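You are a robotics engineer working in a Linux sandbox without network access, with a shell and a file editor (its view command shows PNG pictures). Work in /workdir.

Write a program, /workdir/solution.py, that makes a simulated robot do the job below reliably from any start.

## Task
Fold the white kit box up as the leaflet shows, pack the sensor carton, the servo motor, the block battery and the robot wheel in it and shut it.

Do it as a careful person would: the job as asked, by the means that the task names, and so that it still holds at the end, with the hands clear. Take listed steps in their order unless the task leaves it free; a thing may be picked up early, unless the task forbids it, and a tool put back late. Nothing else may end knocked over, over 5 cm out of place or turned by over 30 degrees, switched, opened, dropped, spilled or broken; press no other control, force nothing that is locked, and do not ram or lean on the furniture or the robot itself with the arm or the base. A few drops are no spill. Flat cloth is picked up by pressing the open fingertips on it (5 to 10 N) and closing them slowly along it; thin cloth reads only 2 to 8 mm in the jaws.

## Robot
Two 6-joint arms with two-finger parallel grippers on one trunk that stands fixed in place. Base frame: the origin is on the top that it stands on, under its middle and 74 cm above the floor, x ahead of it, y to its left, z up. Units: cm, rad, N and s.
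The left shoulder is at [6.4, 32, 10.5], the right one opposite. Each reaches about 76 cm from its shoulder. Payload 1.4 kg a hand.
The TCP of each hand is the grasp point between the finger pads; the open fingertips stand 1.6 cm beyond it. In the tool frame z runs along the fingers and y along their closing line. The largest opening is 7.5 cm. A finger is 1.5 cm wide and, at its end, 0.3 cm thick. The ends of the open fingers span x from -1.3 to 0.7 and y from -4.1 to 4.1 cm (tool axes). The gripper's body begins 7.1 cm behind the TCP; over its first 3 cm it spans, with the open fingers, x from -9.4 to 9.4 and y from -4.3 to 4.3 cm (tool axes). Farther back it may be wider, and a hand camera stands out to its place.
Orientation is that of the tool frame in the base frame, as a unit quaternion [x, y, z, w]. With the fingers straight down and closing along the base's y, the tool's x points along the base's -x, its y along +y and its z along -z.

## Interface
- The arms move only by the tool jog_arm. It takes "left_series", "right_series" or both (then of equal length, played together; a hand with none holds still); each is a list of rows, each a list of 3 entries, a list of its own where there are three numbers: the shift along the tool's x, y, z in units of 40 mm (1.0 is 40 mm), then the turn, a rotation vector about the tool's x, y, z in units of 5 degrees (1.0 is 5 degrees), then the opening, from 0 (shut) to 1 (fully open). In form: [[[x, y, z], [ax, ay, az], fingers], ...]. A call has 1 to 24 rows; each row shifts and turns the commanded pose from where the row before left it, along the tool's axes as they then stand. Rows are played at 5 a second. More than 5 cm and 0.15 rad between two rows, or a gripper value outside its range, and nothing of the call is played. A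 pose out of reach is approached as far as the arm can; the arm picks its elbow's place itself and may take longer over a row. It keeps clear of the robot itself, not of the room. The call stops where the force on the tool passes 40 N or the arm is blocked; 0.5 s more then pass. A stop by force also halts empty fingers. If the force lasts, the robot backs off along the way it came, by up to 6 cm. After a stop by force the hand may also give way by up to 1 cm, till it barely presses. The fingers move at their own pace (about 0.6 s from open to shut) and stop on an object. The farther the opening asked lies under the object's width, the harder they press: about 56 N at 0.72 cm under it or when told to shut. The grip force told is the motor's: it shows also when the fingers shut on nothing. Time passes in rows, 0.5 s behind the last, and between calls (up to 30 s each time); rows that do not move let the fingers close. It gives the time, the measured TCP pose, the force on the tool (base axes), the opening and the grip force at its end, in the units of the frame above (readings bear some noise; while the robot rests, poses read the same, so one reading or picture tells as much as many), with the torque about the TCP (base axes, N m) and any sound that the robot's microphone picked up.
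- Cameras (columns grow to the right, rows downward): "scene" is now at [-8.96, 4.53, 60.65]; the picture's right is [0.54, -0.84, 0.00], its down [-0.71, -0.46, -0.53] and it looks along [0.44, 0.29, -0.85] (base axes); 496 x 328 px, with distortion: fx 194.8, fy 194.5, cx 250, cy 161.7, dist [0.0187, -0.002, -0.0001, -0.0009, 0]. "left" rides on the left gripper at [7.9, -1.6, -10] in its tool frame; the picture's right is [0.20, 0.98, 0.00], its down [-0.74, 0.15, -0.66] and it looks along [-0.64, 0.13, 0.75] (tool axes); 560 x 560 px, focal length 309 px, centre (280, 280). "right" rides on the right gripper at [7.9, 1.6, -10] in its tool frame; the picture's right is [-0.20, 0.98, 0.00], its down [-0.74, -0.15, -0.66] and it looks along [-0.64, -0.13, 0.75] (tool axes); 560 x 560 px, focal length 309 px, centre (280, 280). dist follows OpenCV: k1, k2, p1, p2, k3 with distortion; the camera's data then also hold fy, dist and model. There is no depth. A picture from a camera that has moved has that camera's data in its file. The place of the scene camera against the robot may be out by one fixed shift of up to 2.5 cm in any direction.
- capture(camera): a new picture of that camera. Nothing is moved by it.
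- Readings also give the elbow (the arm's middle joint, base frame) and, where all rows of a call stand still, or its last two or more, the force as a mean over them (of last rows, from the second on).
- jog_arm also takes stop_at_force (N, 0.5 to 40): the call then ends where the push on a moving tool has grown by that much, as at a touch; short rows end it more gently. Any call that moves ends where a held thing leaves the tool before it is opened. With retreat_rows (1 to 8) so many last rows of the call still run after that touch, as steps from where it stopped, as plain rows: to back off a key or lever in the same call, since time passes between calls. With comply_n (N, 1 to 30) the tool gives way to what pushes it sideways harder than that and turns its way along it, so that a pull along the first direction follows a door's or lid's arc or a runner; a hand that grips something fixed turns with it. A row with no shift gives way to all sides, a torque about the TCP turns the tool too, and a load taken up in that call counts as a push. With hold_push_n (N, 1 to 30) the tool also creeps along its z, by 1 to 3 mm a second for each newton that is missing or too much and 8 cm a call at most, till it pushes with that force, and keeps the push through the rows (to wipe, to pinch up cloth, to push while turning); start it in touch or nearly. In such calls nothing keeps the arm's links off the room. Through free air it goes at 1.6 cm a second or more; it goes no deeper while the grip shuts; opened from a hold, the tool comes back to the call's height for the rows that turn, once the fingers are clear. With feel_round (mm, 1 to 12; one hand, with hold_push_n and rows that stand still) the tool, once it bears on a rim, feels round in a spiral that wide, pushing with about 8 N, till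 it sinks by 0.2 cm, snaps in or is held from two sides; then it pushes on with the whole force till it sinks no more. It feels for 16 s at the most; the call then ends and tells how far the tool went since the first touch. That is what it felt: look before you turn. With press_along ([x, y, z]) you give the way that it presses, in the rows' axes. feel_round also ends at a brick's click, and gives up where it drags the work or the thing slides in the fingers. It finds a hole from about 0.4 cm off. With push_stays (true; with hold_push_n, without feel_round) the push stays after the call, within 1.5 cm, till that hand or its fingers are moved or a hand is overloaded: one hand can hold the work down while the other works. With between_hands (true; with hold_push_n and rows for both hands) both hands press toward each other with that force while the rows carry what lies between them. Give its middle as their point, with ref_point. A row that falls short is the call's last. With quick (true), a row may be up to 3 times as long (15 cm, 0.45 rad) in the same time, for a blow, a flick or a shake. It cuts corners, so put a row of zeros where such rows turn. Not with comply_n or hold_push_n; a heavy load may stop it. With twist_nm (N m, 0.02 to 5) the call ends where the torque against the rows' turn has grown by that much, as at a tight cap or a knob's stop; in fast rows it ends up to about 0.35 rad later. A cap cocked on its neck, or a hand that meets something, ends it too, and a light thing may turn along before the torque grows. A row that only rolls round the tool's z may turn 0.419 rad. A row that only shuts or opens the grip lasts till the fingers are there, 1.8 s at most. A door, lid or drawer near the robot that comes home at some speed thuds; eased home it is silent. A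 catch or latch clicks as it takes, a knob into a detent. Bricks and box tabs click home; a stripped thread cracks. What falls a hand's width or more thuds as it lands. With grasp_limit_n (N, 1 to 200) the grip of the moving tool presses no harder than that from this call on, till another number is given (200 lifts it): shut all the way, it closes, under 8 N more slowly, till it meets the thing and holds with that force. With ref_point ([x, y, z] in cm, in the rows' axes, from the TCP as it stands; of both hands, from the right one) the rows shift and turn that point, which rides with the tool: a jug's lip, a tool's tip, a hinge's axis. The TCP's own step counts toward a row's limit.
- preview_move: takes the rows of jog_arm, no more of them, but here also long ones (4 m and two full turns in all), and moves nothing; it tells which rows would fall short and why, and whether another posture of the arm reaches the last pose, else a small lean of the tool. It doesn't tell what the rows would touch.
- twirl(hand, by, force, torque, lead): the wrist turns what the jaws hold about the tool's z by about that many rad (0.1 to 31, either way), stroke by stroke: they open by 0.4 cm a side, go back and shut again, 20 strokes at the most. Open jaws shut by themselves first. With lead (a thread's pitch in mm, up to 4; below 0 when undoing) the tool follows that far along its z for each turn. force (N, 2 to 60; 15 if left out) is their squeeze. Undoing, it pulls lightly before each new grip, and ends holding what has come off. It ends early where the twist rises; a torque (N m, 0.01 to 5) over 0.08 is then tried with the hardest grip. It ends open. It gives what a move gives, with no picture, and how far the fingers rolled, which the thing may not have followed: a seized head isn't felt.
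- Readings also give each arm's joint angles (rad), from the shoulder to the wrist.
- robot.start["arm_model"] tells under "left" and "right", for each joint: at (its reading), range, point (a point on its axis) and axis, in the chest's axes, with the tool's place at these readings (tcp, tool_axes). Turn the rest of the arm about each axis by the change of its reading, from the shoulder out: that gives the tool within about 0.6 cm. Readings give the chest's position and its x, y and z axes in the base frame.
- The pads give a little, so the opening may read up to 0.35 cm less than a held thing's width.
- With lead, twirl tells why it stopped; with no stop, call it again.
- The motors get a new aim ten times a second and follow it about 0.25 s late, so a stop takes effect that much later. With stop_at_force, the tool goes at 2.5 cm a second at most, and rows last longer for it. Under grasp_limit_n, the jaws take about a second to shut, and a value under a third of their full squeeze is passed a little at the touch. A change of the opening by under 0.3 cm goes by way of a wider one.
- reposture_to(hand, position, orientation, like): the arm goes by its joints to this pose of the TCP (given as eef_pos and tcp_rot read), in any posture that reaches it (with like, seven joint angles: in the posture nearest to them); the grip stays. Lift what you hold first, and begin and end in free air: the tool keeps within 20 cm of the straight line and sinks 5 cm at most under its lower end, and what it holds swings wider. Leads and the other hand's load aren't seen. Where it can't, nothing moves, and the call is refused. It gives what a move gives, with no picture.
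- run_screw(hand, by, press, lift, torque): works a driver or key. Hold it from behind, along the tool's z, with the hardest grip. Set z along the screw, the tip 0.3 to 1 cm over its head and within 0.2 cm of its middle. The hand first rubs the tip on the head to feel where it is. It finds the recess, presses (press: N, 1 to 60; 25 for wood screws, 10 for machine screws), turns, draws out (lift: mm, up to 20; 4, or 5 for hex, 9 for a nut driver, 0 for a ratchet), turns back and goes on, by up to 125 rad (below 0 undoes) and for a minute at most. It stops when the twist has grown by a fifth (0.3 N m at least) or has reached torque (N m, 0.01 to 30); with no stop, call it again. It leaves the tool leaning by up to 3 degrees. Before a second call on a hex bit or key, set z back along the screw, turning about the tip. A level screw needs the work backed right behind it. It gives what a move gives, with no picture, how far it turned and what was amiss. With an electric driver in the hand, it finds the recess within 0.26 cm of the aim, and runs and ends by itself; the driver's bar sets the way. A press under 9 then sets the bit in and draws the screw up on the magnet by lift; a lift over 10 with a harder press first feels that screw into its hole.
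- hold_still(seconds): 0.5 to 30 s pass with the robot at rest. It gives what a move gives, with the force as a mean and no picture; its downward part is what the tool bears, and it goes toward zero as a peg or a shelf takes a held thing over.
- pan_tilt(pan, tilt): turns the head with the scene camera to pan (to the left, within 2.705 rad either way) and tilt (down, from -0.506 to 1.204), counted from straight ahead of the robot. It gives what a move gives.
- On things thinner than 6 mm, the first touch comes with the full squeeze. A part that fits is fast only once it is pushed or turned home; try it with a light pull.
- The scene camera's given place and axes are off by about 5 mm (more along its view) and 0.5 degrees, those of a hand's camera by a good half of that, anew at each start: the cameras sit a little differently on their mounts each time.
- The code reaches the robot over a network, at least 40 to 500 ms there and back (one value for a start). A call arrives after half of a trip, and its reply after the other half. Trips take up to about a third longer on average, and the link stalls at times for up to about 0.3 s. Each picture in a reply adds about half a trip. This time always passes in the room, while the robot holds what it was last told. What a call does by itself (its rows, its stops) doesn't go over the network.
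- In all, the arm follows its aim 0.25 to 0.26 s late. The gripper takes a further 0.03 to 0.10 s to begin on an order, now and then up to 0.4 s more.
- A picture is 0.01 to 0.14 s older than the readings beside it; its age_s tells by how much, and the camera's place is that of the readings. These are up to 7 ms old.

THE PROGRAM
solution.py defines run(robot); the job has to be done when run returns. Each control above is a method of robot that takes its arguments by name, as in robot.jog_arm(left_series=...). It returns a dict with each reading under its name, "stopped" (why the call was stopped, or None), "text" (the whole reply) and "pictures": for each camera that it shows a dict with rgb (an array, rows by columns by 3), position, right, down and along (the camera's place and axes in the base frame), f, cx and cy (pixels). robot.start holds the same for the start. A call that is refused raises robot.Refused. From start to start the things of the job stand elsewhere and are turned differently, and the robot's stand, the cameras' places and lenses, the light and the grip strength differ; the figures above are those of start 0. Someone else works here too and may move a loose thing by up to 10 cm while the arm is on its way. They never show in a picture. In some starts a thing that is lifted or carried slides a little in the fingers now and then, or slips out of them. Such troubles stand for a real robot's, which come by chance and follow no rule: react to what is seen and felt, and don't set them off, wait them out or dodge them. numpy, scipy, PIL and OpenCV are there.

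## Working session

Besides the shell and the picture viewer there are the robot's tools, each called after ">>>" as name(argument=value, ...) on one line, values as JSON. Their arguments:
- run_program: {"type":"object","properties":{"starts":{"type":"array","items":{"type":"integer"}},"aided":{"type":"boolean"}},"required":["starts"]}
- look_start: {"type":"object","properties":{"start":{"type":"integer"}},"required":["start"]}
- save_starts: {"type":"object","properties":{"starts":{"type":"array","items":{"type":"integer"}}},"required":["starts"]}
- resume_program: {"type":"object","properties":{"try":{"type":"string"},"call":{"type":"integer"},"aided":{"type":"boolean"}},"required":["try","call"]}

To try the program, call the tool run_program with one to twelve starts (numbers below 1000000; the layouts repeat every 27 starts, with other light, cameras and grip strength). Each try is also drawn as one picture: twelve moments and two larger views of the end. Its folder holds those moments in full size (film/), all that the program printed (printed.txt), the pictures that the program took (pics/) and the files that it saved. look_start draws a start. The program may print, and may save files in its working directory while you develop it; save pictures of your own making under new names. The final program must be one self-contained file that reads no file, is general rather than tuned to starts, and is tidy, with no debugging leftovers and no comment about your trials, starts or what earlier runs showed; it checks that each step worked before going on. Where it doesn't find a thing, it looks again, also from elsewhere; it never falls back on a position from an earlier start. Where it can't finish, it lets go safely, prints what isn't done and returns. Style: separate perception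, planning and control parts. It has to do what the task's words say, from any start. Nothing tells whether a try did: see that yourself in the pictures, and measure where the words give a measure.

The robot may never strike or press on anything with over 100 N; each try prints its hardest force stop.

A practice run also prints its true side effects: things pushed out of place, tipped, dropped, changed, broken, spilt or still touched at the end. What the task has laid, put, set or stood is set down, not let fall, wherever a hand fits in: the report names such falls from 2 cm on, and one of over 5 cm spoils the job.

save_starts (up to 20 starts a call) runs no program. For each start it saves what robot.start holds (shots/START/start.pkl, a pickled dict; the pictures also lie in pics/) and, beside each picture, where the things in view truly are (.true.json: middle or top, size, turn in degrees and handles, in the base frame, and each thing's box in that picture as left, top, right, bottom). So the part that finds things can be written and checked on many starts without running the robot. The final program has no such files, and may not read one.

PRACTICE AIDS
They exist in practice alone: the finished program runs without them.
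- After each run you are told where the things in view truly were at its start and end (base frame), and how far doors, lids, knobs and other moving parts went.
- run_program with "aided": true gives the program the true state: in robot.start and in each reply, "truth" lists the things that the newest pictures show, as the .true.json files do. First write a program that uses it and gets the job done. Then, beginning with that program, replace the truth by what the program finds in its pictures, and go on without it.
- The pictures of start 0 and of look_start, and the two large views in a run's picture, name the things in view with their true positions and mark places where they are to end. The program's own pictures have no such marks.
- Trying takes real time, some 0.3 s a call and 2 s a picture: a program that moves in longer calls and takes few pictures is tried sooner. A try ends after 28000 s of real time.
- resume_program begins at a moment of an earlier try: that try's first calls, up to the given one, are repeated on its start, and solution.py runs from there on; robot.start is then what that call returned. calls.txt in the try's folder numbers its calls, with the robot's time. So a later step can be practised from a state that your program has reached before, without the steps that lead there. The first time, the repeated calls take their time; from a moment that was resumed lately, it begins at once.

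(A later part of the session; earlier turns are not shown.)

```bash
cd /workdir; sed -i 's/str(np.round(o, 1)\[:2\] if np.ndim(o) else o)/str(np.round(o, 1)[:2] if isinstance(o, np.ndarray) else SHORT.get(o, o))/' dev/harness.py
time python3 mim/go.py exp/p5.py 2>&1 | cut -c1-200 | tail -n +11
```

```text
held    t14 [-0.2  5.3  3.2] F[ -1.  -8. -12.] w-0.12 
left    t16 [-0.5 10.2  7.5] F[-0.  1.  1.] w-0.12 S+=81 fe+=-4 be+=-3
ready   t30 [2.5 r -15 [5. 0.]] hold [0. 0.] lean 42 
bent    t35 [ 3.  -6.8  1.2] F[-1. -4. -3.] w-0.12 S-=78 fe-=164
left    t38 [ 9.  -3.9  7.2] F[-0. -0.  1.] w-0.12 S-=84 fe-=85
ready   t53 [2.1 l -15 [ 5. 15.]] hold [0. 0.] lean 42  HITS {('left rail', 'right cam'): 7.3}
bent    t58 [3.9 6.2 1.3] F[-3.  4. -2.] w-0.12 S+=73 fe+=149
left    t60 [9.  4.  7.6] F[-0.  0.  1.] w-0.12 S+=81 fe+=73
goal [ 24.    -2.   220.02] 2.4 1 t60 
ready   t69 [0.7 l S+ 1 -15] 
gripped t70 [-0.6  7.7  3. ] F[0. 0. 0.] w0.02 FW=2 BW=-3 S+=87 box [ 0.5 -0.5  0.5] [1. 2. 0.]
slid    t82 [-1.5  8.4  7.3] F[-0. -0. -1.] w3.50 BW=-1 FL=2 S+=81
ready   t98 [2.3 l -15 [5. 0.]] hold [ 9. -4.] lean 30 
bent    t103 [-3.1 -6.5  1.1] F[ 3. -3. -4.] w-0.12 FW=0 S-=81 be-=160
left    t105 [-9.2 -3.9  7.2] F[ 0. -0.  1.] w-0.12 S-=84 be-=84
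ready   t124 [2.2 r 0 [-10.  15.]] hold [ 9. -4.] lean 0 
bent    t129 [-4.9  8.   1.8] F[ 3.  1. -2.] w-0.12 FW=5 BW=-6 LID=-2 S+=72 be+=100 box [1.4 0.8 0.5] [ 3. -4. -7.]
left    t132 [-10.9   1.8   7.4] F[0. 0. 2.] w-0.12 FW=0 BW=-2 LID=1 S+=81 be+=50
ready   t142 [0.3 l -1 0] FW=2
lifted  t146 [12.9  0.1  1.4] F[  1.   1. -15.] w5.47 [10.39  0.13  0.37] [15.49  0.11  2.35] g2 FW=0 WT=11 IW=18 BW=-0 S+=84 fe+=81 box [-0.4  0.2  0. ] [ 0. -0. -0.]
left    t148 [14.3 -0.2  6.4] F[-1. -0.  0.] w7.50 FW=2 WT=5 IW=10 S+=81 fe+=73
real	1m4.725s
user	0m51.833s
sys	0m0.872s
```

```bash
cd /workdir; cat > exp/p6.py <<'E'
SIM=dict(box=(24,-2,310),angles={'right side':81,'left side':84,'right front ear':85,'left front ear':85,'right back ear':85,'left back ear':85,'inner wall':10,'wall top':5})
def main(d):
    print(d.planner.choose(FrontRoll(d.angles))[0]); why(d,FrontRoll(d.angles))
    d.make_room([FrontRoll(d.angles)])
    d.STEP=3; d.SHOW=('step','shut'); d.VIEW=(90,5,(6,0,5),30); d.roll_front(); d.mark('front')
E
time python3 mim/go.py exp/p6.py 2>&1 | cut -c1-200 | tail -40
```

```text
--- {} None
0.42518392440138664
0.5 right (-1, -2, 15, 30) [(2.4, 1), (2.9, 1), (0.5, 0), (1.6, 13)] 19 [ 1.24 -0.76  2.81  0.58  1.27 -0.95]
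0.5 right (-1, 0, 15, 15) [(3.4, 1), (4.8, 1), (0.5, 1), (3.0, 0)] 19 [ 1.4  -0.63  2.71  0.68  1.54 -0.86]
0.5 right (-1, 2, 15, 15) [(3.2, 1), (4.8, 1), (0.5, 1), (2.6, 15)] 19 [ 1.27 -0.69  2.74  0.74  1.5  -0.98]
goal [ 28.    -4.   300.02] 1.5 2 t0 WT=5 IW=10 S+=81 fe+=85 be+=85 S-=84 fe-=85 be-=85
ready   t6 [1.3 r S+ -1 0] 
gripped t7 [0.9 8.4 2.3] F[ 0. -0. -2.] w0.02 BW=-4 S+=90 box [-0.2  0.3  0.3] [ 1. -1. -0.]
slid    t14 [0.6 8.5 7.3] F[-0. -0.  2.] w3.50 BW=-1 S+=81 W-=2
ready   t30 [2.4 r 1 0 25 0] hold [-4.  0.] lean 30 
step    t31 [15.5 -0.8  2.4] F[-2. -0.  2.] w-0.12 FW=5 WT=14 IW=17
step    t32 [13.9 -0.8  4.7] F[-1. -0.  2.] w-0.12 FW=16 WT=23 IW=21
step    t34 [11.9 -0.8  6.4] F[-1.  0.  2.] w-0.12 FW=29 WT=28 IW=25
step    t35 [10.1 -0.8  7.2] F[-2.  0.  1.] w-0.12 FW=40 WT=32 IW=28
step    t36 [ 9.4 -0.8  7. ] F[-2.  0. -2.] w2.38 FW=50 WT=37 IW=32
step    t37 [ 8.9 -0.8  6.2] F[-2.  0. -3.] w5.18 FW=59 WT=42 IW=36
step    t38 [ 7.2 -0.8  5.6] F[-2.  0. -3.] w4.73 FW=67 WT=48 IW=41
step    t40 [ 6.3 -0.7  5.4] F[-4.  0. -8.] w4.03 FW=72 IW=43 fe-=87
step    t41 [ 6.2 -0.7  5.4] F[ -7.   1. -15.] w4.03 FW=74
step    t42 [ 6.8 -0.7  5. ] F[ -7.   1. -16.] w3.71 FW=68 WT=55 IW=50 S+=83
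step    t43 [ 6.6 -0.7  4.9] F[ -4.   1. -16.] w2.67 FW=75 IW=55 S+=86 fe+=88 S-=86
step    t44 [ 6.6 -0.7  4.8] F[ -1.   0. -17.] w1.55 FW=83 IW=74 S+=88 S-=88 fe-=89
bent    t44 [ 6.6 -0.7  4.8] F[ -1.   0. -17.] w1.55 
shut    t45 [ 6.6 -0.7  4.8] F[ -1.   0. -17.] w1.35 WT=52 IW=84 fe+=89
left    t47 [ 6.2 -0.5  7.2] F[ 0. -0.  2.] w3.00 FW=45 WT=32 IW=58 S+=81 fe+=85 S-=84 fe-=85
real	0m27.124s
user	0m25.442s
sys	0m0.727s
```

View /workdir/view/a.png

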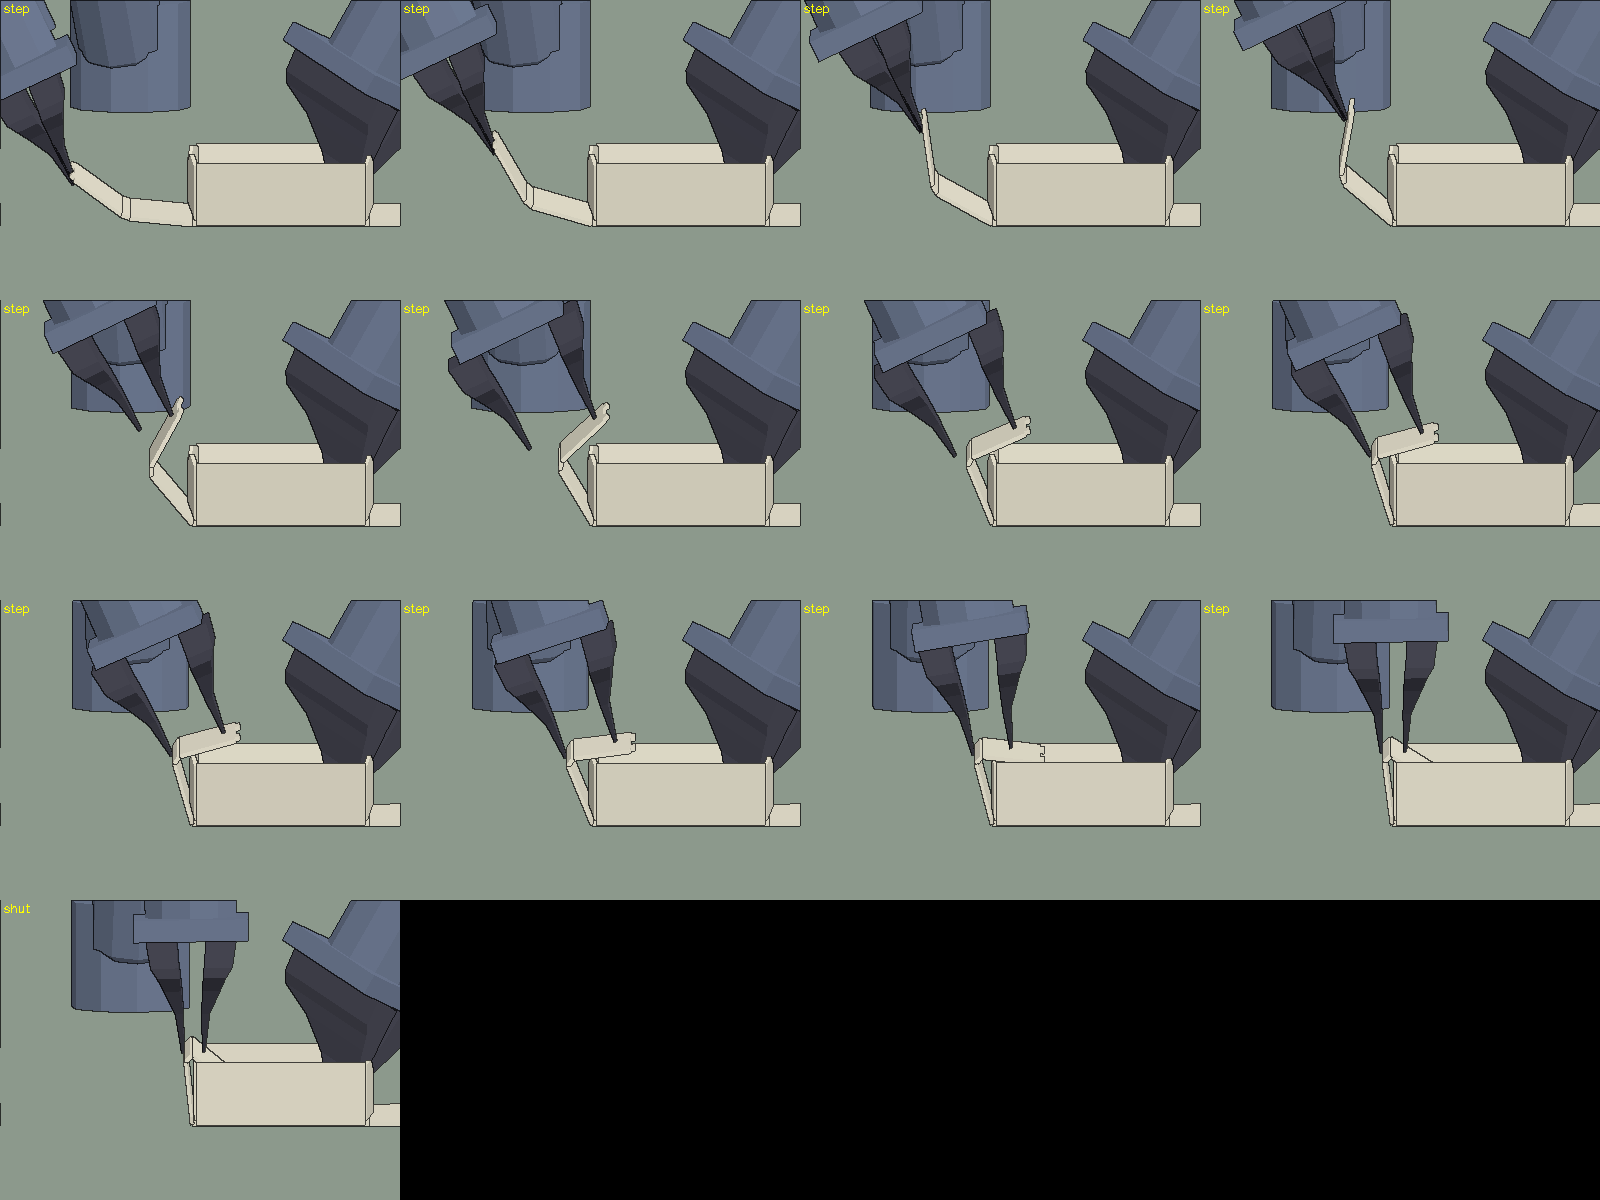

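```bash
cd /workdir; python3 - <<'E'
s=open('dev/harness.py').read()
s=s.replace("            if tag in self.SHOW:","            if self.CONTACTS: out += ' | ' + ', '.join('%s/%s %.0f' % (a, b, f) for (a, b), f in self.sim.contacts().items() if f > self.CONTACTS and 'table' not in a + b and 'bottom' not in a + b).replace('right', 'r').replace('left', 'l').replace('finger', 'f')\n            if tag in self.SHOW:")
s=s.replace("CHEAT = True;","CHEAT = True; CONTACTS = 0;")
open('dev/harness.py','w').write(s)
E
cat > exp/p6.py <<'E'
SIM=dict(box=(28,-4,390),angles={'right side':81,'left side':84,'right front ear':85,'left front ear':85,'right back ear':85,'left back ear':85,'inner wall':10,'wall top':5})
def main(d):
    d.CONTACTS=.8
    d.STEP=3; d.SHOW=('step','shut'); d.VIEW=(90,5,(6,0,5),30); d.roll_front(); d.mark('front')
E
time python3 mim/go.py exp/p6.py 2>&1 | cut -c1-250 | tail -12
```

```text
step    t19 [ 9.4 -0.8  7.1] F[-2.  0. -2.] w2.33 FW=50 WT=37 IW=32 | inner wall/r f1 0 2
step    t21 [ 8.9 -0.8  6.3] F[-2.  0. -3.] w5.13 FW=59 WT=42 IW=36 | inner wall/r f1 0 2
step    t22 [ 7.2 -0.8  5.6] F[-2.  0. -3.] w4.75 FW=68 WT=48 IW=41 | inner wall/r f1 0 2
step    t23 [ 6.3 -0.8  5.1] F[-3.  0. -6.] w4.05 FW=73 WT=51 IW=47 fe-=87 | front wall/r f-1 0 3, inner wall/r f1 0 2
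step    t24 [ 5.7 -0.8  4.1] F[-3.  0. -6.] w4.03 FW=78 WT=58 IW=51 S+=85 fe+=88 | inner wall/r f1 0 3
step    t25 [ 5.4 -0.8  3.4] F[-1.  0. -6.] w3.70 FW=82 WT=63 IW=59 S+=87 S-=87 fe-=89 | r front ear/inner wall 1, inner wall/r f1 0 3
step    t27 [ 5.7 -0.8  3. ] F[-1.  0. -4.] w2.67 FW=85 IW=78 | r front ear/front wall 1, r front ear/inner wall 3, l front ear/front wall 1, l front ear/inner wall 2, front wall/r f-1 0 5, inner wall/r f1 0 5
step    t28 [ 6.2 -0.8  2.7] F[ 0. -0. -5.] w1.44 FW=89 WT=70 IW=98 fe+=90 | r front ear/front wall 1, r front ear/inner wall 3, l front ear/inner wall 2, front wall/r f-1 0 7, inner wall/r f1 0 7
bent    t28 [ 6.2 -0.8  2.7] F[ 0. -0. -5.] w1.44  | r front ear/front wall 1, r front ear/inner wall 3, l front ear/inner wall 2, front wall/r f-1 0 7, inner wall/r f1 0 7
  ! sound click
shut    t29 [ 6.4 -0.8  2.5] F[-0. -0. -4.] w0.97 WT=90 IW=90 S+=89 S-=89 | front wall/r f-1 0 26, inner wall/r f1 0 26
left    t30 [ 6.3 -0.5  7.2] F[-0. -0.  2.] w3.00 WT=88 IW=88 | 
real	0m18.124s
user	0m15.797s
sys	0m0.273s
```

```bash
cd /workdir; python3 - <<'E'
s=open('src/c_shapes.py').read()
s=s.replace("""            backing = (HALF_LENGTH + CARD - inner) / np.cos(np.radians(lean))
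            opening = np.interp(total, (95, 140, 185), (0, 6, 0)) + np.interp(total, (140, 185), (0, backing))
""","""            backing = (np.interp(total, (185, 215, 245, 266), (9.3, 8.6, 7.5, 7.0)) - inner) / np.cos(np.radians(lean))
            opening = np.interp(total, (95, 140, 185), (0, 6.5, 0)) + np.interp(total, (140, 185), (0, backing))
""")
open('src/c_shapes.py','w').write(s)
E
python3 mim/go.py exp/p6.py 2>&1 | cut -c1-250 | tail -8
cat > exp/p5.py <<'E'
SIM=dict(box=(25.6,-11.7,101),angles={'right side':70,'left side':84})
def ears(d,names):
    for i,n in enumerate(names):
        A=dict(d.angles); T=[]
        for m in names[i:]: T.append(EarFold(A,m)); A[m]=90
        d.make_room(T); d.fold_ear(n); d.mark(SHORT[n])
def main(d):
    d.overbend(('side',1),145,('bottom',),15); d.mark('sides')
    ears(d,[('front ear',-1),('front ear',1)]); ears(d,[('back ear',-1),('back ear',1)])
    d.make_room([EdgeLift(d.angles,'inner wall'),FrontRoll({**d.angles,'inner wall':11})])
    d.lift_edge('inner wall'); d.mark('IW'); d.make_room([FrontRoll(d.angles)]); d.STEP=4; d.roll_front(); d.mark('front')
E
./mk.sh exp/p5.py; python3 tools/resume.py 019 sides
```

```text
step    t24 [ 6.6 -0.8  3.7] F[-3.  0. -7.] w6.43 FW=78 WT=58 IW=50 S+=85 | inner wall/r f1 0 3
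step    t25 [ 5.9 -0.8  3.1] F[-0.  0. -5.] w5.38 FW=82 WT=63 IW=56 S+=87 S-=87 fe-=89 | r front ear/inner wall 1, l front ear/inner wall 1, inner wall/r f1 0 3
step    t27 [ 5.4 -0.8  2.8] F[ 1.  1. -2.] w3.31 FW=85 WT=65 IW=69 | r front ear/front wall 1, r front ear/inner wall 2, l front ear/inner wall 2, front wall/r f-1 0 1, inner wall/r f1 0 4
step    t28 [ 6.1 -0.8  2.4] F[ 0. -0. -4.] w1.46 FW=89 WT=71 IW=97 fe+=90 S-=89 | r front ear/front wall 1, r front ear/inner wall 3, l front ear/front wall 1, l front ear/inner wall 2, front wall/r f-1 0 6, inner wall/r f1 0 6
bent    t28 [ 6.1 -0.8  2.4] F[ 0. -0. -4.] w1.46  | r front ear/front wall 1, r front ear/inner wall 3, l front ear/front wall 1, l front ear/inner wall 2, front wall/r f-1 0 6, inner wall/r f1 0 6
  ! sound click
shut    t29 [ 6.4 -0.8  2.3] F[-0. -0. -3.] w0.97 WT=90 IW=90 S+=89 | front wall/r f-1 0 24, inner wall/r f1 0 24
left    t30 [ 6.3 -0.5  7.2] F[-0. -0.  2.] w3.00 WT=88 IW=88 | 
try 019_start6 call 68
```

>>> resume_program(try="019_start6", call=68, aided=true)

```text
start 6: the program crashed; ended at 388 s after 88 calls; force stops 0; side effects: none; picture: runs/024_start6/film.png
truly, at the start (base frame, cm): white kit box middle [25.6, -11.7, 0.2], turned 101.0 degrees; sensor carton middle [29.9, 18.9, 1.3], turned -109.0 degrees; white kit box inside top [25.5, -11.7, 0.3], turned 101.0 degrees; servo motor middle [21.8, 22.3, 1.4], turned -118.0 degrees; block battery middle [25.2, 30.4, 1.3], turned -107.0 degrees; robot wheel middle [33.1, 27.1, 1.3], turned -113.0 degrees; white kit box left front ear middle [36.8, -20.2, 0.2], turned to -0.0 degrees (shut 90.0, open 0.0); kit tray middle [27.5, 24.6, 0.6], turned -113.0 degrees; white kit box left side middle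 [27.7, -22.0, 0.2], turned to -0.0 degrees (shut 90.0, open 0.0); white kit box front wall middle [34.5, -9.9, 0.2], turned to -0.0 degrees (shut 90.0, open 0.0); white kit box wall top middle [37.1, -9.4, 0.2], turned to -0.0 degrees (shut 90.0, open 0.0); white kit box inner wall middle [39.7, -8.9, 0.2], turned to 0.0 degrees (shut 90.0, open 0.0); white kit box left back ear middle [18.9, -23.8, 0.2], turned to 0.0 degrees (shut 90.0, open 0.0); white kit box back wall middle [16.8, -13.5, 0.2], turned to -0.0 degrees (shut 90.0, open 0.0); white kit box right front ear middle [32.6, 0.4, 0.2], turned to -0.0 degrees (shut 90.0, open 0.0); white kit box left lid wing middle [10.1, -24.5, 0.2], turned to 0.0 degrees (shut 90.0, open 0.0)
truly, at the end (base frame, cm): white kit box middle [28.1, -2.1, 0.2], turned -130.0 degrees; sensor carton middle [29.9, 18.9, 1.3], turned -109.0 degrees; white kit box inside top [28.2, -2.2, 0.3], turned -130.0 degrees; servo motor middle [21.8, 22.3, 1.4], turned -118.0 degrees; block battery middle [25.2, 30.4, 1.3], turned -107.0 degrees; robot wheel middle [33.1, 27.1, 1.3], turned -113.0 degrees; white kit box left back ear middle [36.6, -1.7, 2.8], turned to 90.3 degrees (shut 90.0, open 0.0); white kit box left side middle [33.5, 4.4, 2.5], turned to 84.1 degrees (shut 90.0, open 0.0); white kit box back wall middle [35.0, -7.9, 0.2], turned to -0.2 degrees (shut 90.0, open 0.0); white kit box right back ear middle [28.8, -11.0, 3.2], turned to 89.9 degrees (shut 90.0, open 0.0); white kit box left front ear middle [26.8, 6.2, 2.8], turned to 89.8 degrees (shut 90.0, open 0.0); white kit box lid middle [41.5, -13.4, 0.2], turned to 0.1 degrees (shut 90.0, open 0.0); white kit box right side middle [22.4, -8.8, 2.4], turned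 to 71.8 degrees (shut 90.0, open 0.0); white kit box left lid wing middle [47.8, -6.4, 0.2], turned to 0.2 degrees (shut 90.0, open 0.0); white kit box right front ear middle [19.3, -2.6, 3.3], turned to 89.7 degrees (shut 90.0, open 0.0); white kit box front wall middle [21.2, 3.8, 0.2], turned to 0.0 degrees (shut 90.0, open 0.0)
truly, parts that move: white kit box left front ear turns from 90 (shut) to 0 (open) degrees: -0 at the start, -0.7 to 172 on the way, 89.8 at the end; white kit box left side turns from 90 (shut) to 0 (open) degrees: -0 at the start, -0 to 90.1 on the way, 84.1 at the end; white kit box front wall turns from 90 (shut) to 0 (open) degrees: -0 at the start, -0 to 0.3 on the way, 0 at the end; white kit box wall top turns from 90 (shut) to 0 (open) degrees: -0 at the start, -0 to 0.6 on the way, 0.6 at the end; white kit box inner wall turns from 90 (shut) to 0 (open) degrees: 0 at the start, -0.4 to 0 on the way, -0.4 at the end; white kit box left back ear turns from 90 (shut) to 0 (open) degrees: 0 at the start, -0.6 to 172 on the way, 90.3 at the end; white kit box back wall turns from 90 (shut) to 0 (open) degrees: -0 at the start, -0.2 to 0.1 on the way, -0.2 at the end; white kit box right front ear turns from 90 (shut) to 0 (open) degrees: -0 at the start, -12.3 to 172 on the way, 89.7 at the end

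goal [ 28.    -2.   140.01] 2.1 2 t331 
ready   t349 [1.3 l S- -1 0]  box [24.5, -1.0, 0.2] -101.0 t0
gripped t351 [ 1.  -8.   2.4] F[ 0.  0. -0.] w0.25 S-=90 box [24.5, -0.9, 0.2] -101.0 t0
  look l True (144, 224) S-69~1(84)
slid    t355 [ 0.9 -7.9  6.6] F[-0. -0.  5.] w3.51 S-=84 box [28.3, -2.2, 0.2] -130.0 t0
ready   t367 [0.6 r 1 -10] 
lifted  t376 [12.4  0.2  1.3] F[  2.   0. -16.] w5.70 [15.03  0.38  2.32] [9.71 0.03 0.31] g0  box [28.1, -2.0, 0.2] -130.0 t0
  look r True (117, 134) IW3~1(-0)
left    t378 [12.9  0.3  5.6] F[-1. -0.  1.] w7.33  box [28.1, -2.1, 0.2] -130.0 t0
  ! right hand out of reach, approached as far as the arm can row 19 (row 19: joint 4 at its end (1 is at the shoulder); short by 1.7 cm and 0.087 rad)
Traceback (most recent call last):
  File "solution.py", line 1582, in run
    try: main(Dev(rec))
         ~~~~^^^^^^^^^^
  File "solution.py", line 1605, in main
    d.lift_edge('inner wall'); d.mark('IW'); d.make_room([FrontRoll(d.angles)]); d.STEP=4; d.roll_front(); d.mark('front')
                                                                                           ~~~~~~~~~~~~^^
  File "solution.py", line 1459, in roll_front
    hand, (arc, shut, leave) = self.begin(FrontRoll(self.angles))
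                               ~~~~~~~~~~^^^^^^^^^^^^^^^^^^^^^^^^
  File "solution.py", line 1379, in begin
    self.hold(OTHER[hand], hold)
    ~~~~~~~~~^^^^^^^^^^^^^^^^^^^
  File "solution.py", line 1359, in hold
    self.fly(hand, from_above(stop, 6))
    ~~~~~~~~^^^^^^^^^^^^^^^^^^^^^^^^^^^
  File "solution.py", line 1348, in fly
    self.go_to(hand, self.estimate.joints_for(hand, stop.tcp, stop.axes), stop.opening)
    ~~~~~~~~~~^^^^^^^^^^^^^^^^^^^^^^^^^^^^^^^^^^^^^^^^^^^^^^^^^^^^^^^^^^^^^^^^^^^^^^^^^
  File "solution.py", line 1340, in go_to
    return self.arms.travel(hand, way, opening)
           ~~~~~~~~~~~~~~~~^^^^^^^^^^^^^^^^^^^^
  File "solution.py", line 1220, in travel
    self.play({hand: [(q, opening) for q in waypoints[:-1] + [waypoints[-1] + self.lead[hand]]]})
    ~~~~~~~~~^^^^^^^^^^^^^^^^^^^^^^^^^^^^^^^^^^^^^^^^^^^^^^^^^^^^^^^^^^^^^^^^^^^^^^^^^^^^^^^^^^^^
  File "solution.py", line 1264, in play
    raise Blocked(trouble)
<run_path>.Blocked: right hand out of reach, approached as far as the arm can
```

```bash
cd /workdir; T=70 ./last.sh | head -50
```

```text
22:10:08
runs/024_start6
ready   t184 [2.7 l 0 28 0] hold [0. 0.] lean 15 S+=69 S-=84 box [25.7, -11.7, 0.2] 102.0 t0
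bent    t186 [-0.4  4.7  3.1] F[-0. -5. -8.] w0.03 S+=139 fe+=-8 be+=-8
held    t202 [-0.4  4.6  3.1] F[-0. -4. -8.] w0.03 fe+=-12 be+=-12
left    t204 [-0.8 10.4  6.7] F[0. 3. 4.] w0.03 S+=84 fe+=-1 be+=-1
ready   t223 [2.5 r -15 [5. 0.]] hold [0. 0.] lean 42 
bent    t228 [ 2.2 -7.4  1. ] F[ 0. -2. -1.] w0.00 S-=69 fe-=172
left    t230 [ 8.6 -4.1  6.7] F[1. 0. 4.] w0.00 fe-=90
ready   t249 [2.2 l -15 [-10.  15.]] hold [-9.  0.] lean 15 
bent    t254 [2.1 7.4 0.7] F[-0.  3.  1.] w0.03 S+=72 fe+=172
left    t256 [8.8 4.  6.4] F[-0.  1.  4.] w0.03 fe+=90
goal [ 24.     0.   170.01] 2.4 0 t256 
ready   t268 [1.3 r S- 1 0]  box [25.7, -11.6, 0.2] 102.0 t0
gripped t271 [-1.1 -8.   2.4] F[-0. -0. -4.] w0.23 S-=88 box [25.8, -11.6, 0.2] 101.0 t0
  look r False (79, 162) S-69~1(84)
slid    t285 [-1.2 -8.1  6.7] F[ 1. -0.  3.] w3.54 S-=84 box [24.3, -0.8, 0.2] -101.0 t0
ready   t296 [2.1 l -15 [-10.   0.]] hold [9. 4.] lean 15 
bent    t301 [-1.7 -7.4  1. ] F[-0. -2. -1.] w0.03 S-=68 be-=172
left    t304 [-8.6 -4.1  6.4] F[ 0. -0.  5.] w0.03 be-=90
ready   t324 [2.4 r 0 [5. 0.]] hold [ 9. -4.] lean 30 
bent    t328 [-2.2  7.6  1.1] F[ 0.  2. -1.] w0.01 be+=172
left    t331 [-8.7  4.4  6.5] F[-1.  0.  4.] w0.01 be+=90
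goal [ 28.    -2.   140.01] 2.1 2 t331 
ready   t349 [1.3 l S- -1 0]  box [24.5, -1.0, 0.2] -101.0 t0
gripped t351 [ 1.  -8.   2.4] F[ 0.  0. -0.] w0.25 S-=90 box [24.5, -0.9, 0.2] -101.0 t0
slid    t355 [ 0.9 -7.9  6.6] F[-0. -0.  5.] w3.51 S-=84 box [28.3, -2.2, 0.2] -130.0 t0
ready   t367 [0.6 r 1 -10] 
lifted  t376 [12.4  0.2  1.3] F[  2.   0. -16.] w5.70 [15.03  0.38  2.32] [9.71 0.03 0.31] g0  box [28.1, -2.0, 0.2] -130.0 t0
left    t378 [12.9  0.3  5.6] F[-1. -0.  1.] w7.33  box [28.1, -2.1, 0.2] -130.0 t0
  ! right hand out of reach, approached as far as the arm can row 19 (row 19: joint 4 at its end (1 is at the shoulder); short by 1.7 cm and 0.087 rad)
Traceback (most recent call last):
  File "solution.py", line 1582, in run
    try: main(Dev(rec))
         ~~~~^^^^^^^^^^
  File "solution.py", line 1605, in main
    d.lift_edge('inner wall'); d.mark('IW'); d.make_room([FrontRoll(d.angles)]); d.STEP=4; d.roll_front(); d.mark('front')
                                                                                           ~~~~~~~~~~~~^^
  File "solution.py", line 1459, in roll_front
    hand, (arc, shut, leave) = self.begin(FrontRoll(self.angles))
                               ~~~~~~~~~~^^^^^^^^^^^^^^^^^^^^^^^^
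  File "solution.py", line 1379, in begin
    self.hold(OTHER[hand], hold)
    ~~~~~~~~~^^^^^^^^^^^^^^^^^^^
  File "solution.py", line 1359, in hold
    self.fly(hand, from_above(stop, 6))
```

View /workdir/runs/024_start6/film.png

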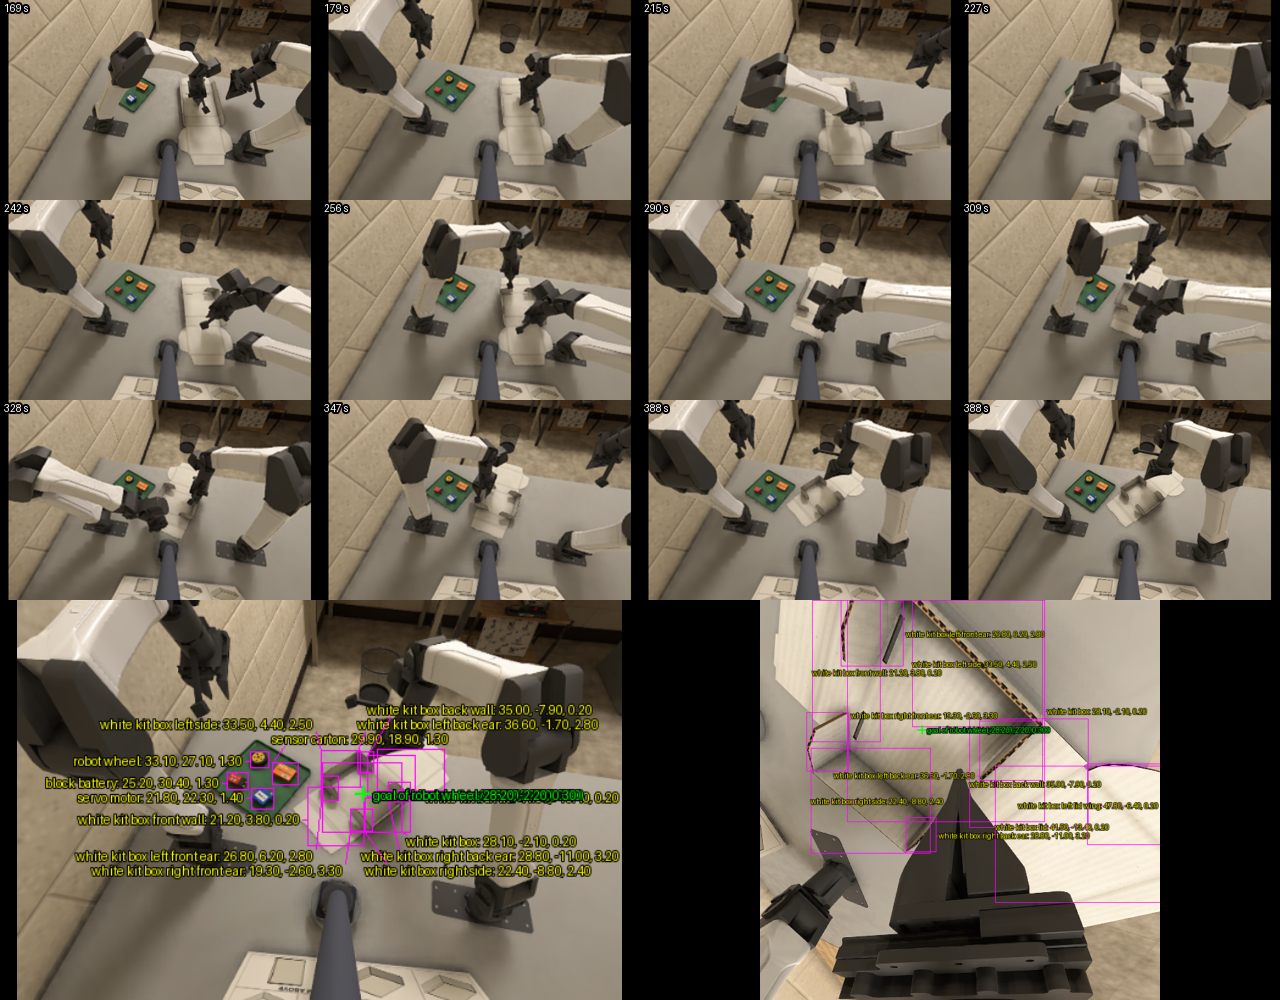

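```bash
cd /workdir; cat > /tmp/a.py <<'E'
exec(open('/workdir/tools/src.py').read())
import pickle
L=pickle.load(open('runs/024_start6/log.pkl','rb')); S=pickle.load(open('runs/024_start6/states.pkl','rb'))
k,st=S['IW']; st=pickle.loads(st); E=Estimate(); vars(E).update(st['E']); print(k,E.x[36:])
for i in range(k-9,k+1):
    n,a,r=L[i]; h='right'; q=inverse(h,np.array(r[h+'_eef_pos']),Rotation.from_quat(r[h+'_tcp_rot']).as_matrix())[0]; p,R=E.true_pose(h,q); w=r[h+'_gripper_width']
    print(i,n,r['time'],len(a.get('right_series',[])),w,r[h+'_gripper_force'],[((p+R@fingertip(f,w)-E.origin)@E.heading).round(2) for f in (1,-1)],np.round(np.array(r[h+'_ft_force'])@E.heading,0), q.round(2))
import cv2
ims=[L[i][2]['pictures']['right']['rgb'][...,::-1] for i in range(k-9,k+1) if 'right' in L[i][2].get('pictures',{})]
print(len(ims)); cv2.imwrite('view/a.png',np.hstack(ims[-3:]))
E
python3 /tmp/a.py
```

```text
87 [27.85 -1.36  2.46]Traceback (most recent call last):
  File "/tmp/a.py", line 6, in <module>
    n,a,r=L[i]; h='right'; q=inverse(h,np.array(r[h+'_eef_pos']),Rotation.from_quat(r[h+'_tcp_rot']).as_matrix())[0]; p,R=E.true_pose(h,q); w=r[h+'_gripper_width']
                                                ~^^^^^^^^^^^^^^
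KeyError: 'right_eef_pos'
```

View /workdir/view/a.png

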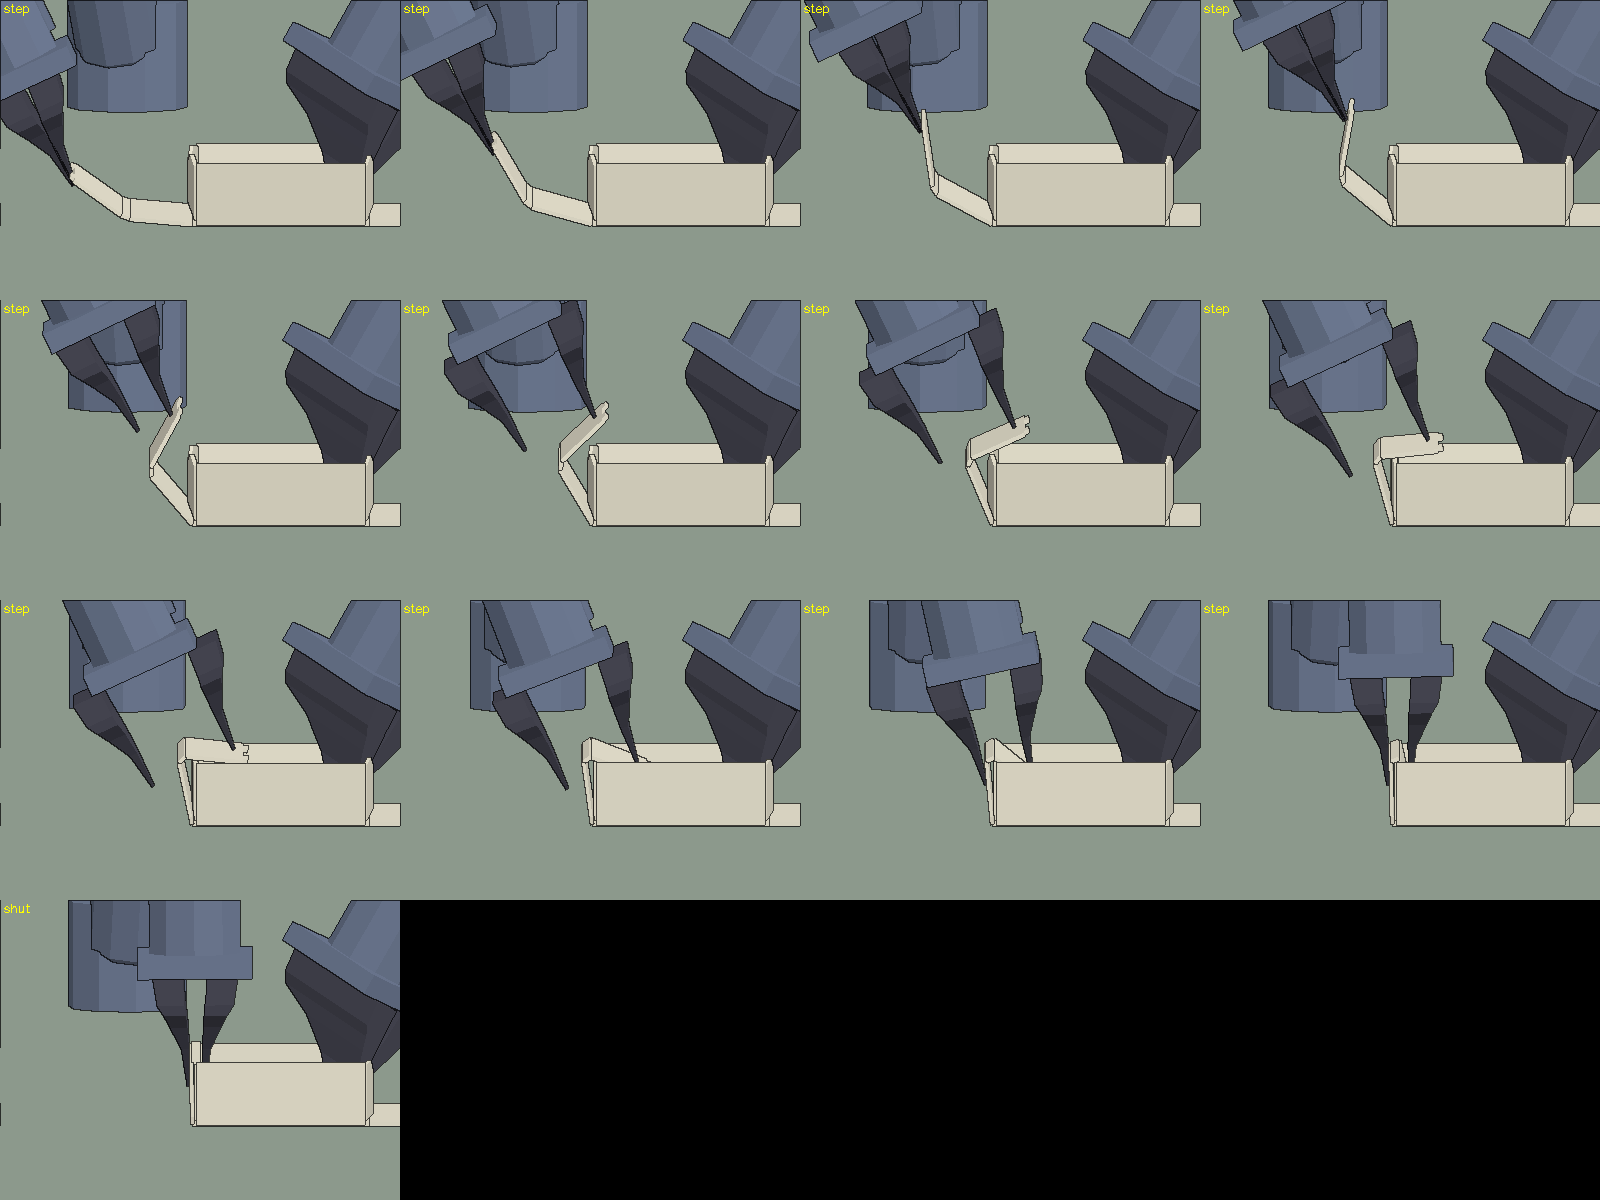

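```bash
cd /workdir; sed -i "s/    n,a,r=L\[i\]; h='right'; q/    n,a,r=L[i]; h='right'\n    if h+'_eef_pos' not in r: print(i,n); continue\n    q/" /tmp/a.py; python3 /tmp/a.py
```

```text
87 [27.85 -1.36  2.46]
78 capture
79 jog_arm 364.4 5 7.49 0.0 [array([17.04, -0.08,  0.81]), array([9.56, 0.02, 1.11])] [ 1. -1.  1.] [1.25 0.5  1.56 0.95 1.71 0.38]
80 jog_arm 365.2 1 7.49 0.0 [array([16.87, -0.07,  0.5 ]), array([9.39, 0.07, 0.82])] [ 0.  1. -0.] [1.25 0.51 1.56 0.94 1.71 0.38]
81 jog_arm 366.0 1 7.49 0.1 [array([16.63, -0.05,  0.42]), array([9.15, 0.11, 0.77])] [-2.  6. -0.] [1.25 0.51 1.56 0.95 1.71 0.38]
82 jog_arm 366.7 1 7.49 0.2 [array([16.82, -0.05,  0.48]), array([9.34, 0.09, 0.8 ])] [ 0. -3. -0.] [1.25 0.51 1.56 0.95 1.71 0.38]
83 jog_arm 368.3 5 7.49 0.0 [array([16.99, -0.09, -0.1 ]), array([9.51, 0.05, 0.23])] [-3.  1. 19.] [1.25 0.52 1.56 0.94 1.71 0.38]
84 jog_arm 374.1 2 6.97 11.7 [array([16.52, -0.14, -0.09]), array([ 9.56, -0.01,  0.2 ])] [ 3. -2. 20.] [1.25 0.52 1.57 0.93 1.7  0.38]
85 jog_arm 375.7 5 5.7 0.0 [array([14.9 ,  0.31,  2.3 ]), array([9.57, 0.  , 0.3 ])] [ 2. -2. 17.] [1.05 0.41 1.74 0.77 1.27 0.19]
86 jog_arm 377.5 6 7.33 0.0 [array([16.33,  0.49,  7.02]), array([9.55, 0.13, 4.27])] [ 0. -0. -2.] [1.05 0.38 1.62 0.94 1.25 0.2 ]
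87 capture
2
```

```bash
cd /workdir; grep -h "^touch\|^lifted\|^down" runs/01[5-9]*/printed.txt | cut -c1-200 | tail -22; sed -n '150,156p' runs/024_start6/calls.txt | cut -c1-400
```

```text
lifted  t124 [ 0.1 -9.4  1.4] F[  0.  -2. -17.] w6.08  box [25.7, -11.8, 0.2] 101.0 t0
down    t133 [ 0.2 -9.7  0.2] F[ -0.   0. -16.] w7.26 
touch   t134 [ 0.2 -9.9  0.1] F[ -0.   2. -15.] w6.79  box [25.7, -11.8, 0.2] 101.0 t0
lifted  t137 [ 0.2 -9.3  1.4] F[  0.  -2. -16.] w6.01  box [25.8, -11.9, 0.2] 101.0 t0
down    t144 [-0.  -9.8  0.2] F[ -0.   1. -15.] w7.46 
touch   t145 [-0.1 -9.9  0.1] F[ -0.   2. -15.] w6.86 
lifted  t149 [-0.1 -9.5  1.4] F[  0.  -1. -17.] w6.13  box [25.8, -12.1, 0.2] 101.0 t0
down    t58 [-0.1  9.6  0.1] F[ -0.   1. -20.] w7.48 [-0.07 13.34 -0.1 ] [-0.06  5.87  0.26] g0 
touch   t59 [0.1 9.5 0.1] F[  0.   1. -19.] w7.17 [ 0.1  13.07 -0.08] [0.08 5.91 0.26] g11  box [25.6, -11.6, 0.2] 102.0 t0
lifted  t61 [0.1 8.9 1.5] F[  0.   2. -17.] w6.67 [ 0.09 12.06  2.75] [0.09 5.84 0.33] g11 S+=38
down    t69 [-0.1 -9.8  0.1] F[ -0.  -1. -23.] w7.32 [-0.04 -6.18  0.24] [ -0.07 -13.5    0.01] g0 
touch   t70 [-0.1 -9.9  0.1] F[ -0.   0. -23.] w6.46 [-0.06 -6.66  0.17] [ -0.06 -13.11   0.02] g6  box [25.7, -11.9, 0.2] 101.0 t0
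lifted  t72 [-0.1 -9.4  1.4] F[  0.  -1. -17.] w5.89 [-0.04 -6.67  0.25] [ -0.06 -12.11   2.52] g0  box [25.8, -11.9, 0.2] 101.0 t0
down    t81 [ 0.1 -9.8  0. ] F[ -0.  -1. -23.] w7.44 [ 0.11 -6.12  0.16] [  0.08 -13.56  -0.07] g0 
touch   t82 [ 0.2 -9.9  0.1] F[ -0.   0. -23.] w6.41 [ 0.25 -6.7   0.16] [  0.22 -13.11  -0.  ] g7  box [25.8, -12.3, 0.2] 101.0 t0
lifted  t84 [ 0.2 -9.3  1.4] F[  0.  -1. -16.] w6.02 [ 0.23 -6.51  0.26] [  0.21 -12.11   2.47] g7 S-=33
down    t58 [-0.1  9.6  0.1] F[ -0.   1. -20.] w7.47 [-0.07 13.35 -0.1 ] [-0.08  5.89  0.28] g0 
touch   t64 [0.1 9.5 0.1] F[  1.   0. -18.] w7.11 [ 0.11 13.04 -0.04] [0.06 5.93 0.25] g16  box [25.6, -11.5, 0.2] 102.0 t0
lifted  t66 [0.1 9.  1.5] F[  0.   1. -16.] w6.63 [ 0.09 12.09  2.7 ] [0.07 5.92 0.28] g8 S+=37
down    t76 [-0.  -9.9  0.1] F[ -0.  -1. -23.] w7.26 [-0.03 -6.28  0.19] [ -0.05 -13.54   0.01] g0 
touch   t82 [-0.  -9.7  0.1] F[ -0.   0. -22.] w6.39 [-0.03 -6.51  0.16] [ -0.02 -12.9    0.01] g11  box [25.7, -11.9, 0.2] 101.0 t0
lifted  t84 [-0.  -9.3  1.4] F[  0.  -2. -17.] w5.84 [-0.03 -6.59  0.24] [ -0.05 -11.99   2.48] g7 S-=33 box [25.7, -11.8, 0.2] 102.0 t0
150 366.7 s jog_arm
151 368.3 s jog_arm
152 374.1 s jog_arm
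153 375.7 s jog_arm
154 377.5 s jog_arm
155 377.5 s capture
156 388.3 s jog_arm
```

View /workdir/view/a.png

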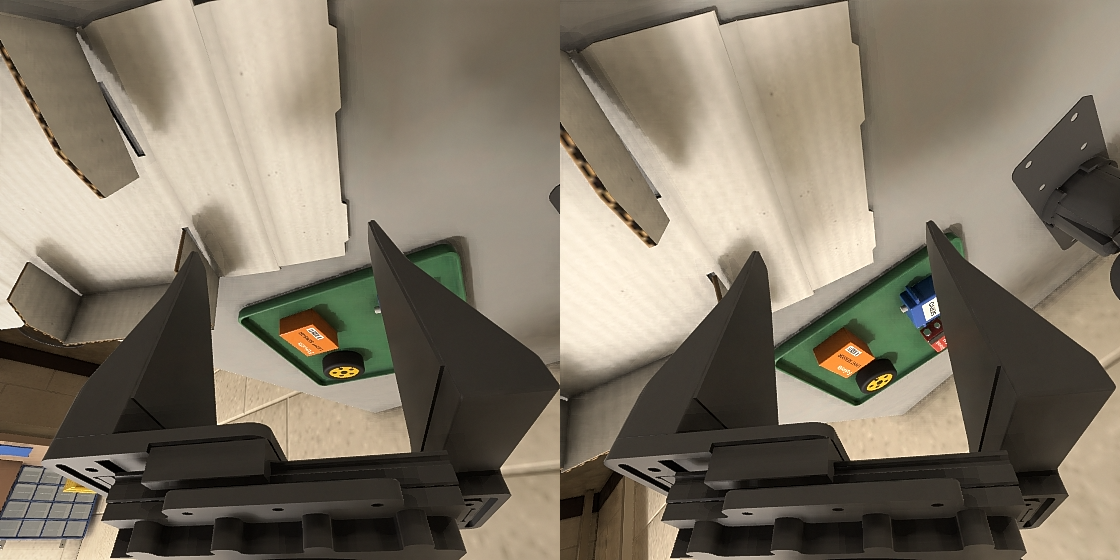

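```bash
cd /workdir; cat > exp/q1.py <<'E'
def lift(d,name,g1,g2,rowwise):
    hand,(down,touch,lift,leave)=d.begin(EdgeLift(d.angles,name))
    d.follow(hand,down); d.note('down',hand); d.follow(hand,touch,g1); d.note('touch',hand)
    if rowwise:
        fine=[s.but(opening=lift[0].opening) for s in through([touch[-1],lift[0]],1,.02)]
        for s in fine: d.follow(hand,[s],g2); d.note('lifted',hand)
        d.follow(hand,lift[1:],g2)
    else: d.follow(hand,lift,g2)
    d.note('lifted',hand); d.end(hand,leave,{name:(12,8)})
    return d.angles['inner wall']>3
def main(d):
    for a in ((18,12,1),(25,25,1),(18,18,0)):
        if lift(d,'inner wall',*a): break
    d.mark('IW'); d.make_room([FrontRoll(d.angles)]); d.STEP=4; d.roll_front(); d.mark('front')
E
python3 - <<'E'
s=open('src/c_zplanner.py').read()
s=s.replace("""        ok = margin > self.LEAST
        places, axes""","""        margin = np.minimum(margin, self.reach(hand, places - axes @ fingertip(0, 0) + (6 - CARD) * Z, axes, 0 * Z)[1])
        ok = margin > self.LEAST
        places, axes""")
open('src/c_zplanner.py','w').write(s)
E
./mk.sh exp/q1.py; python3 tools/resume.py 024 IW
```

```text
try 024_start6 call 155
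```

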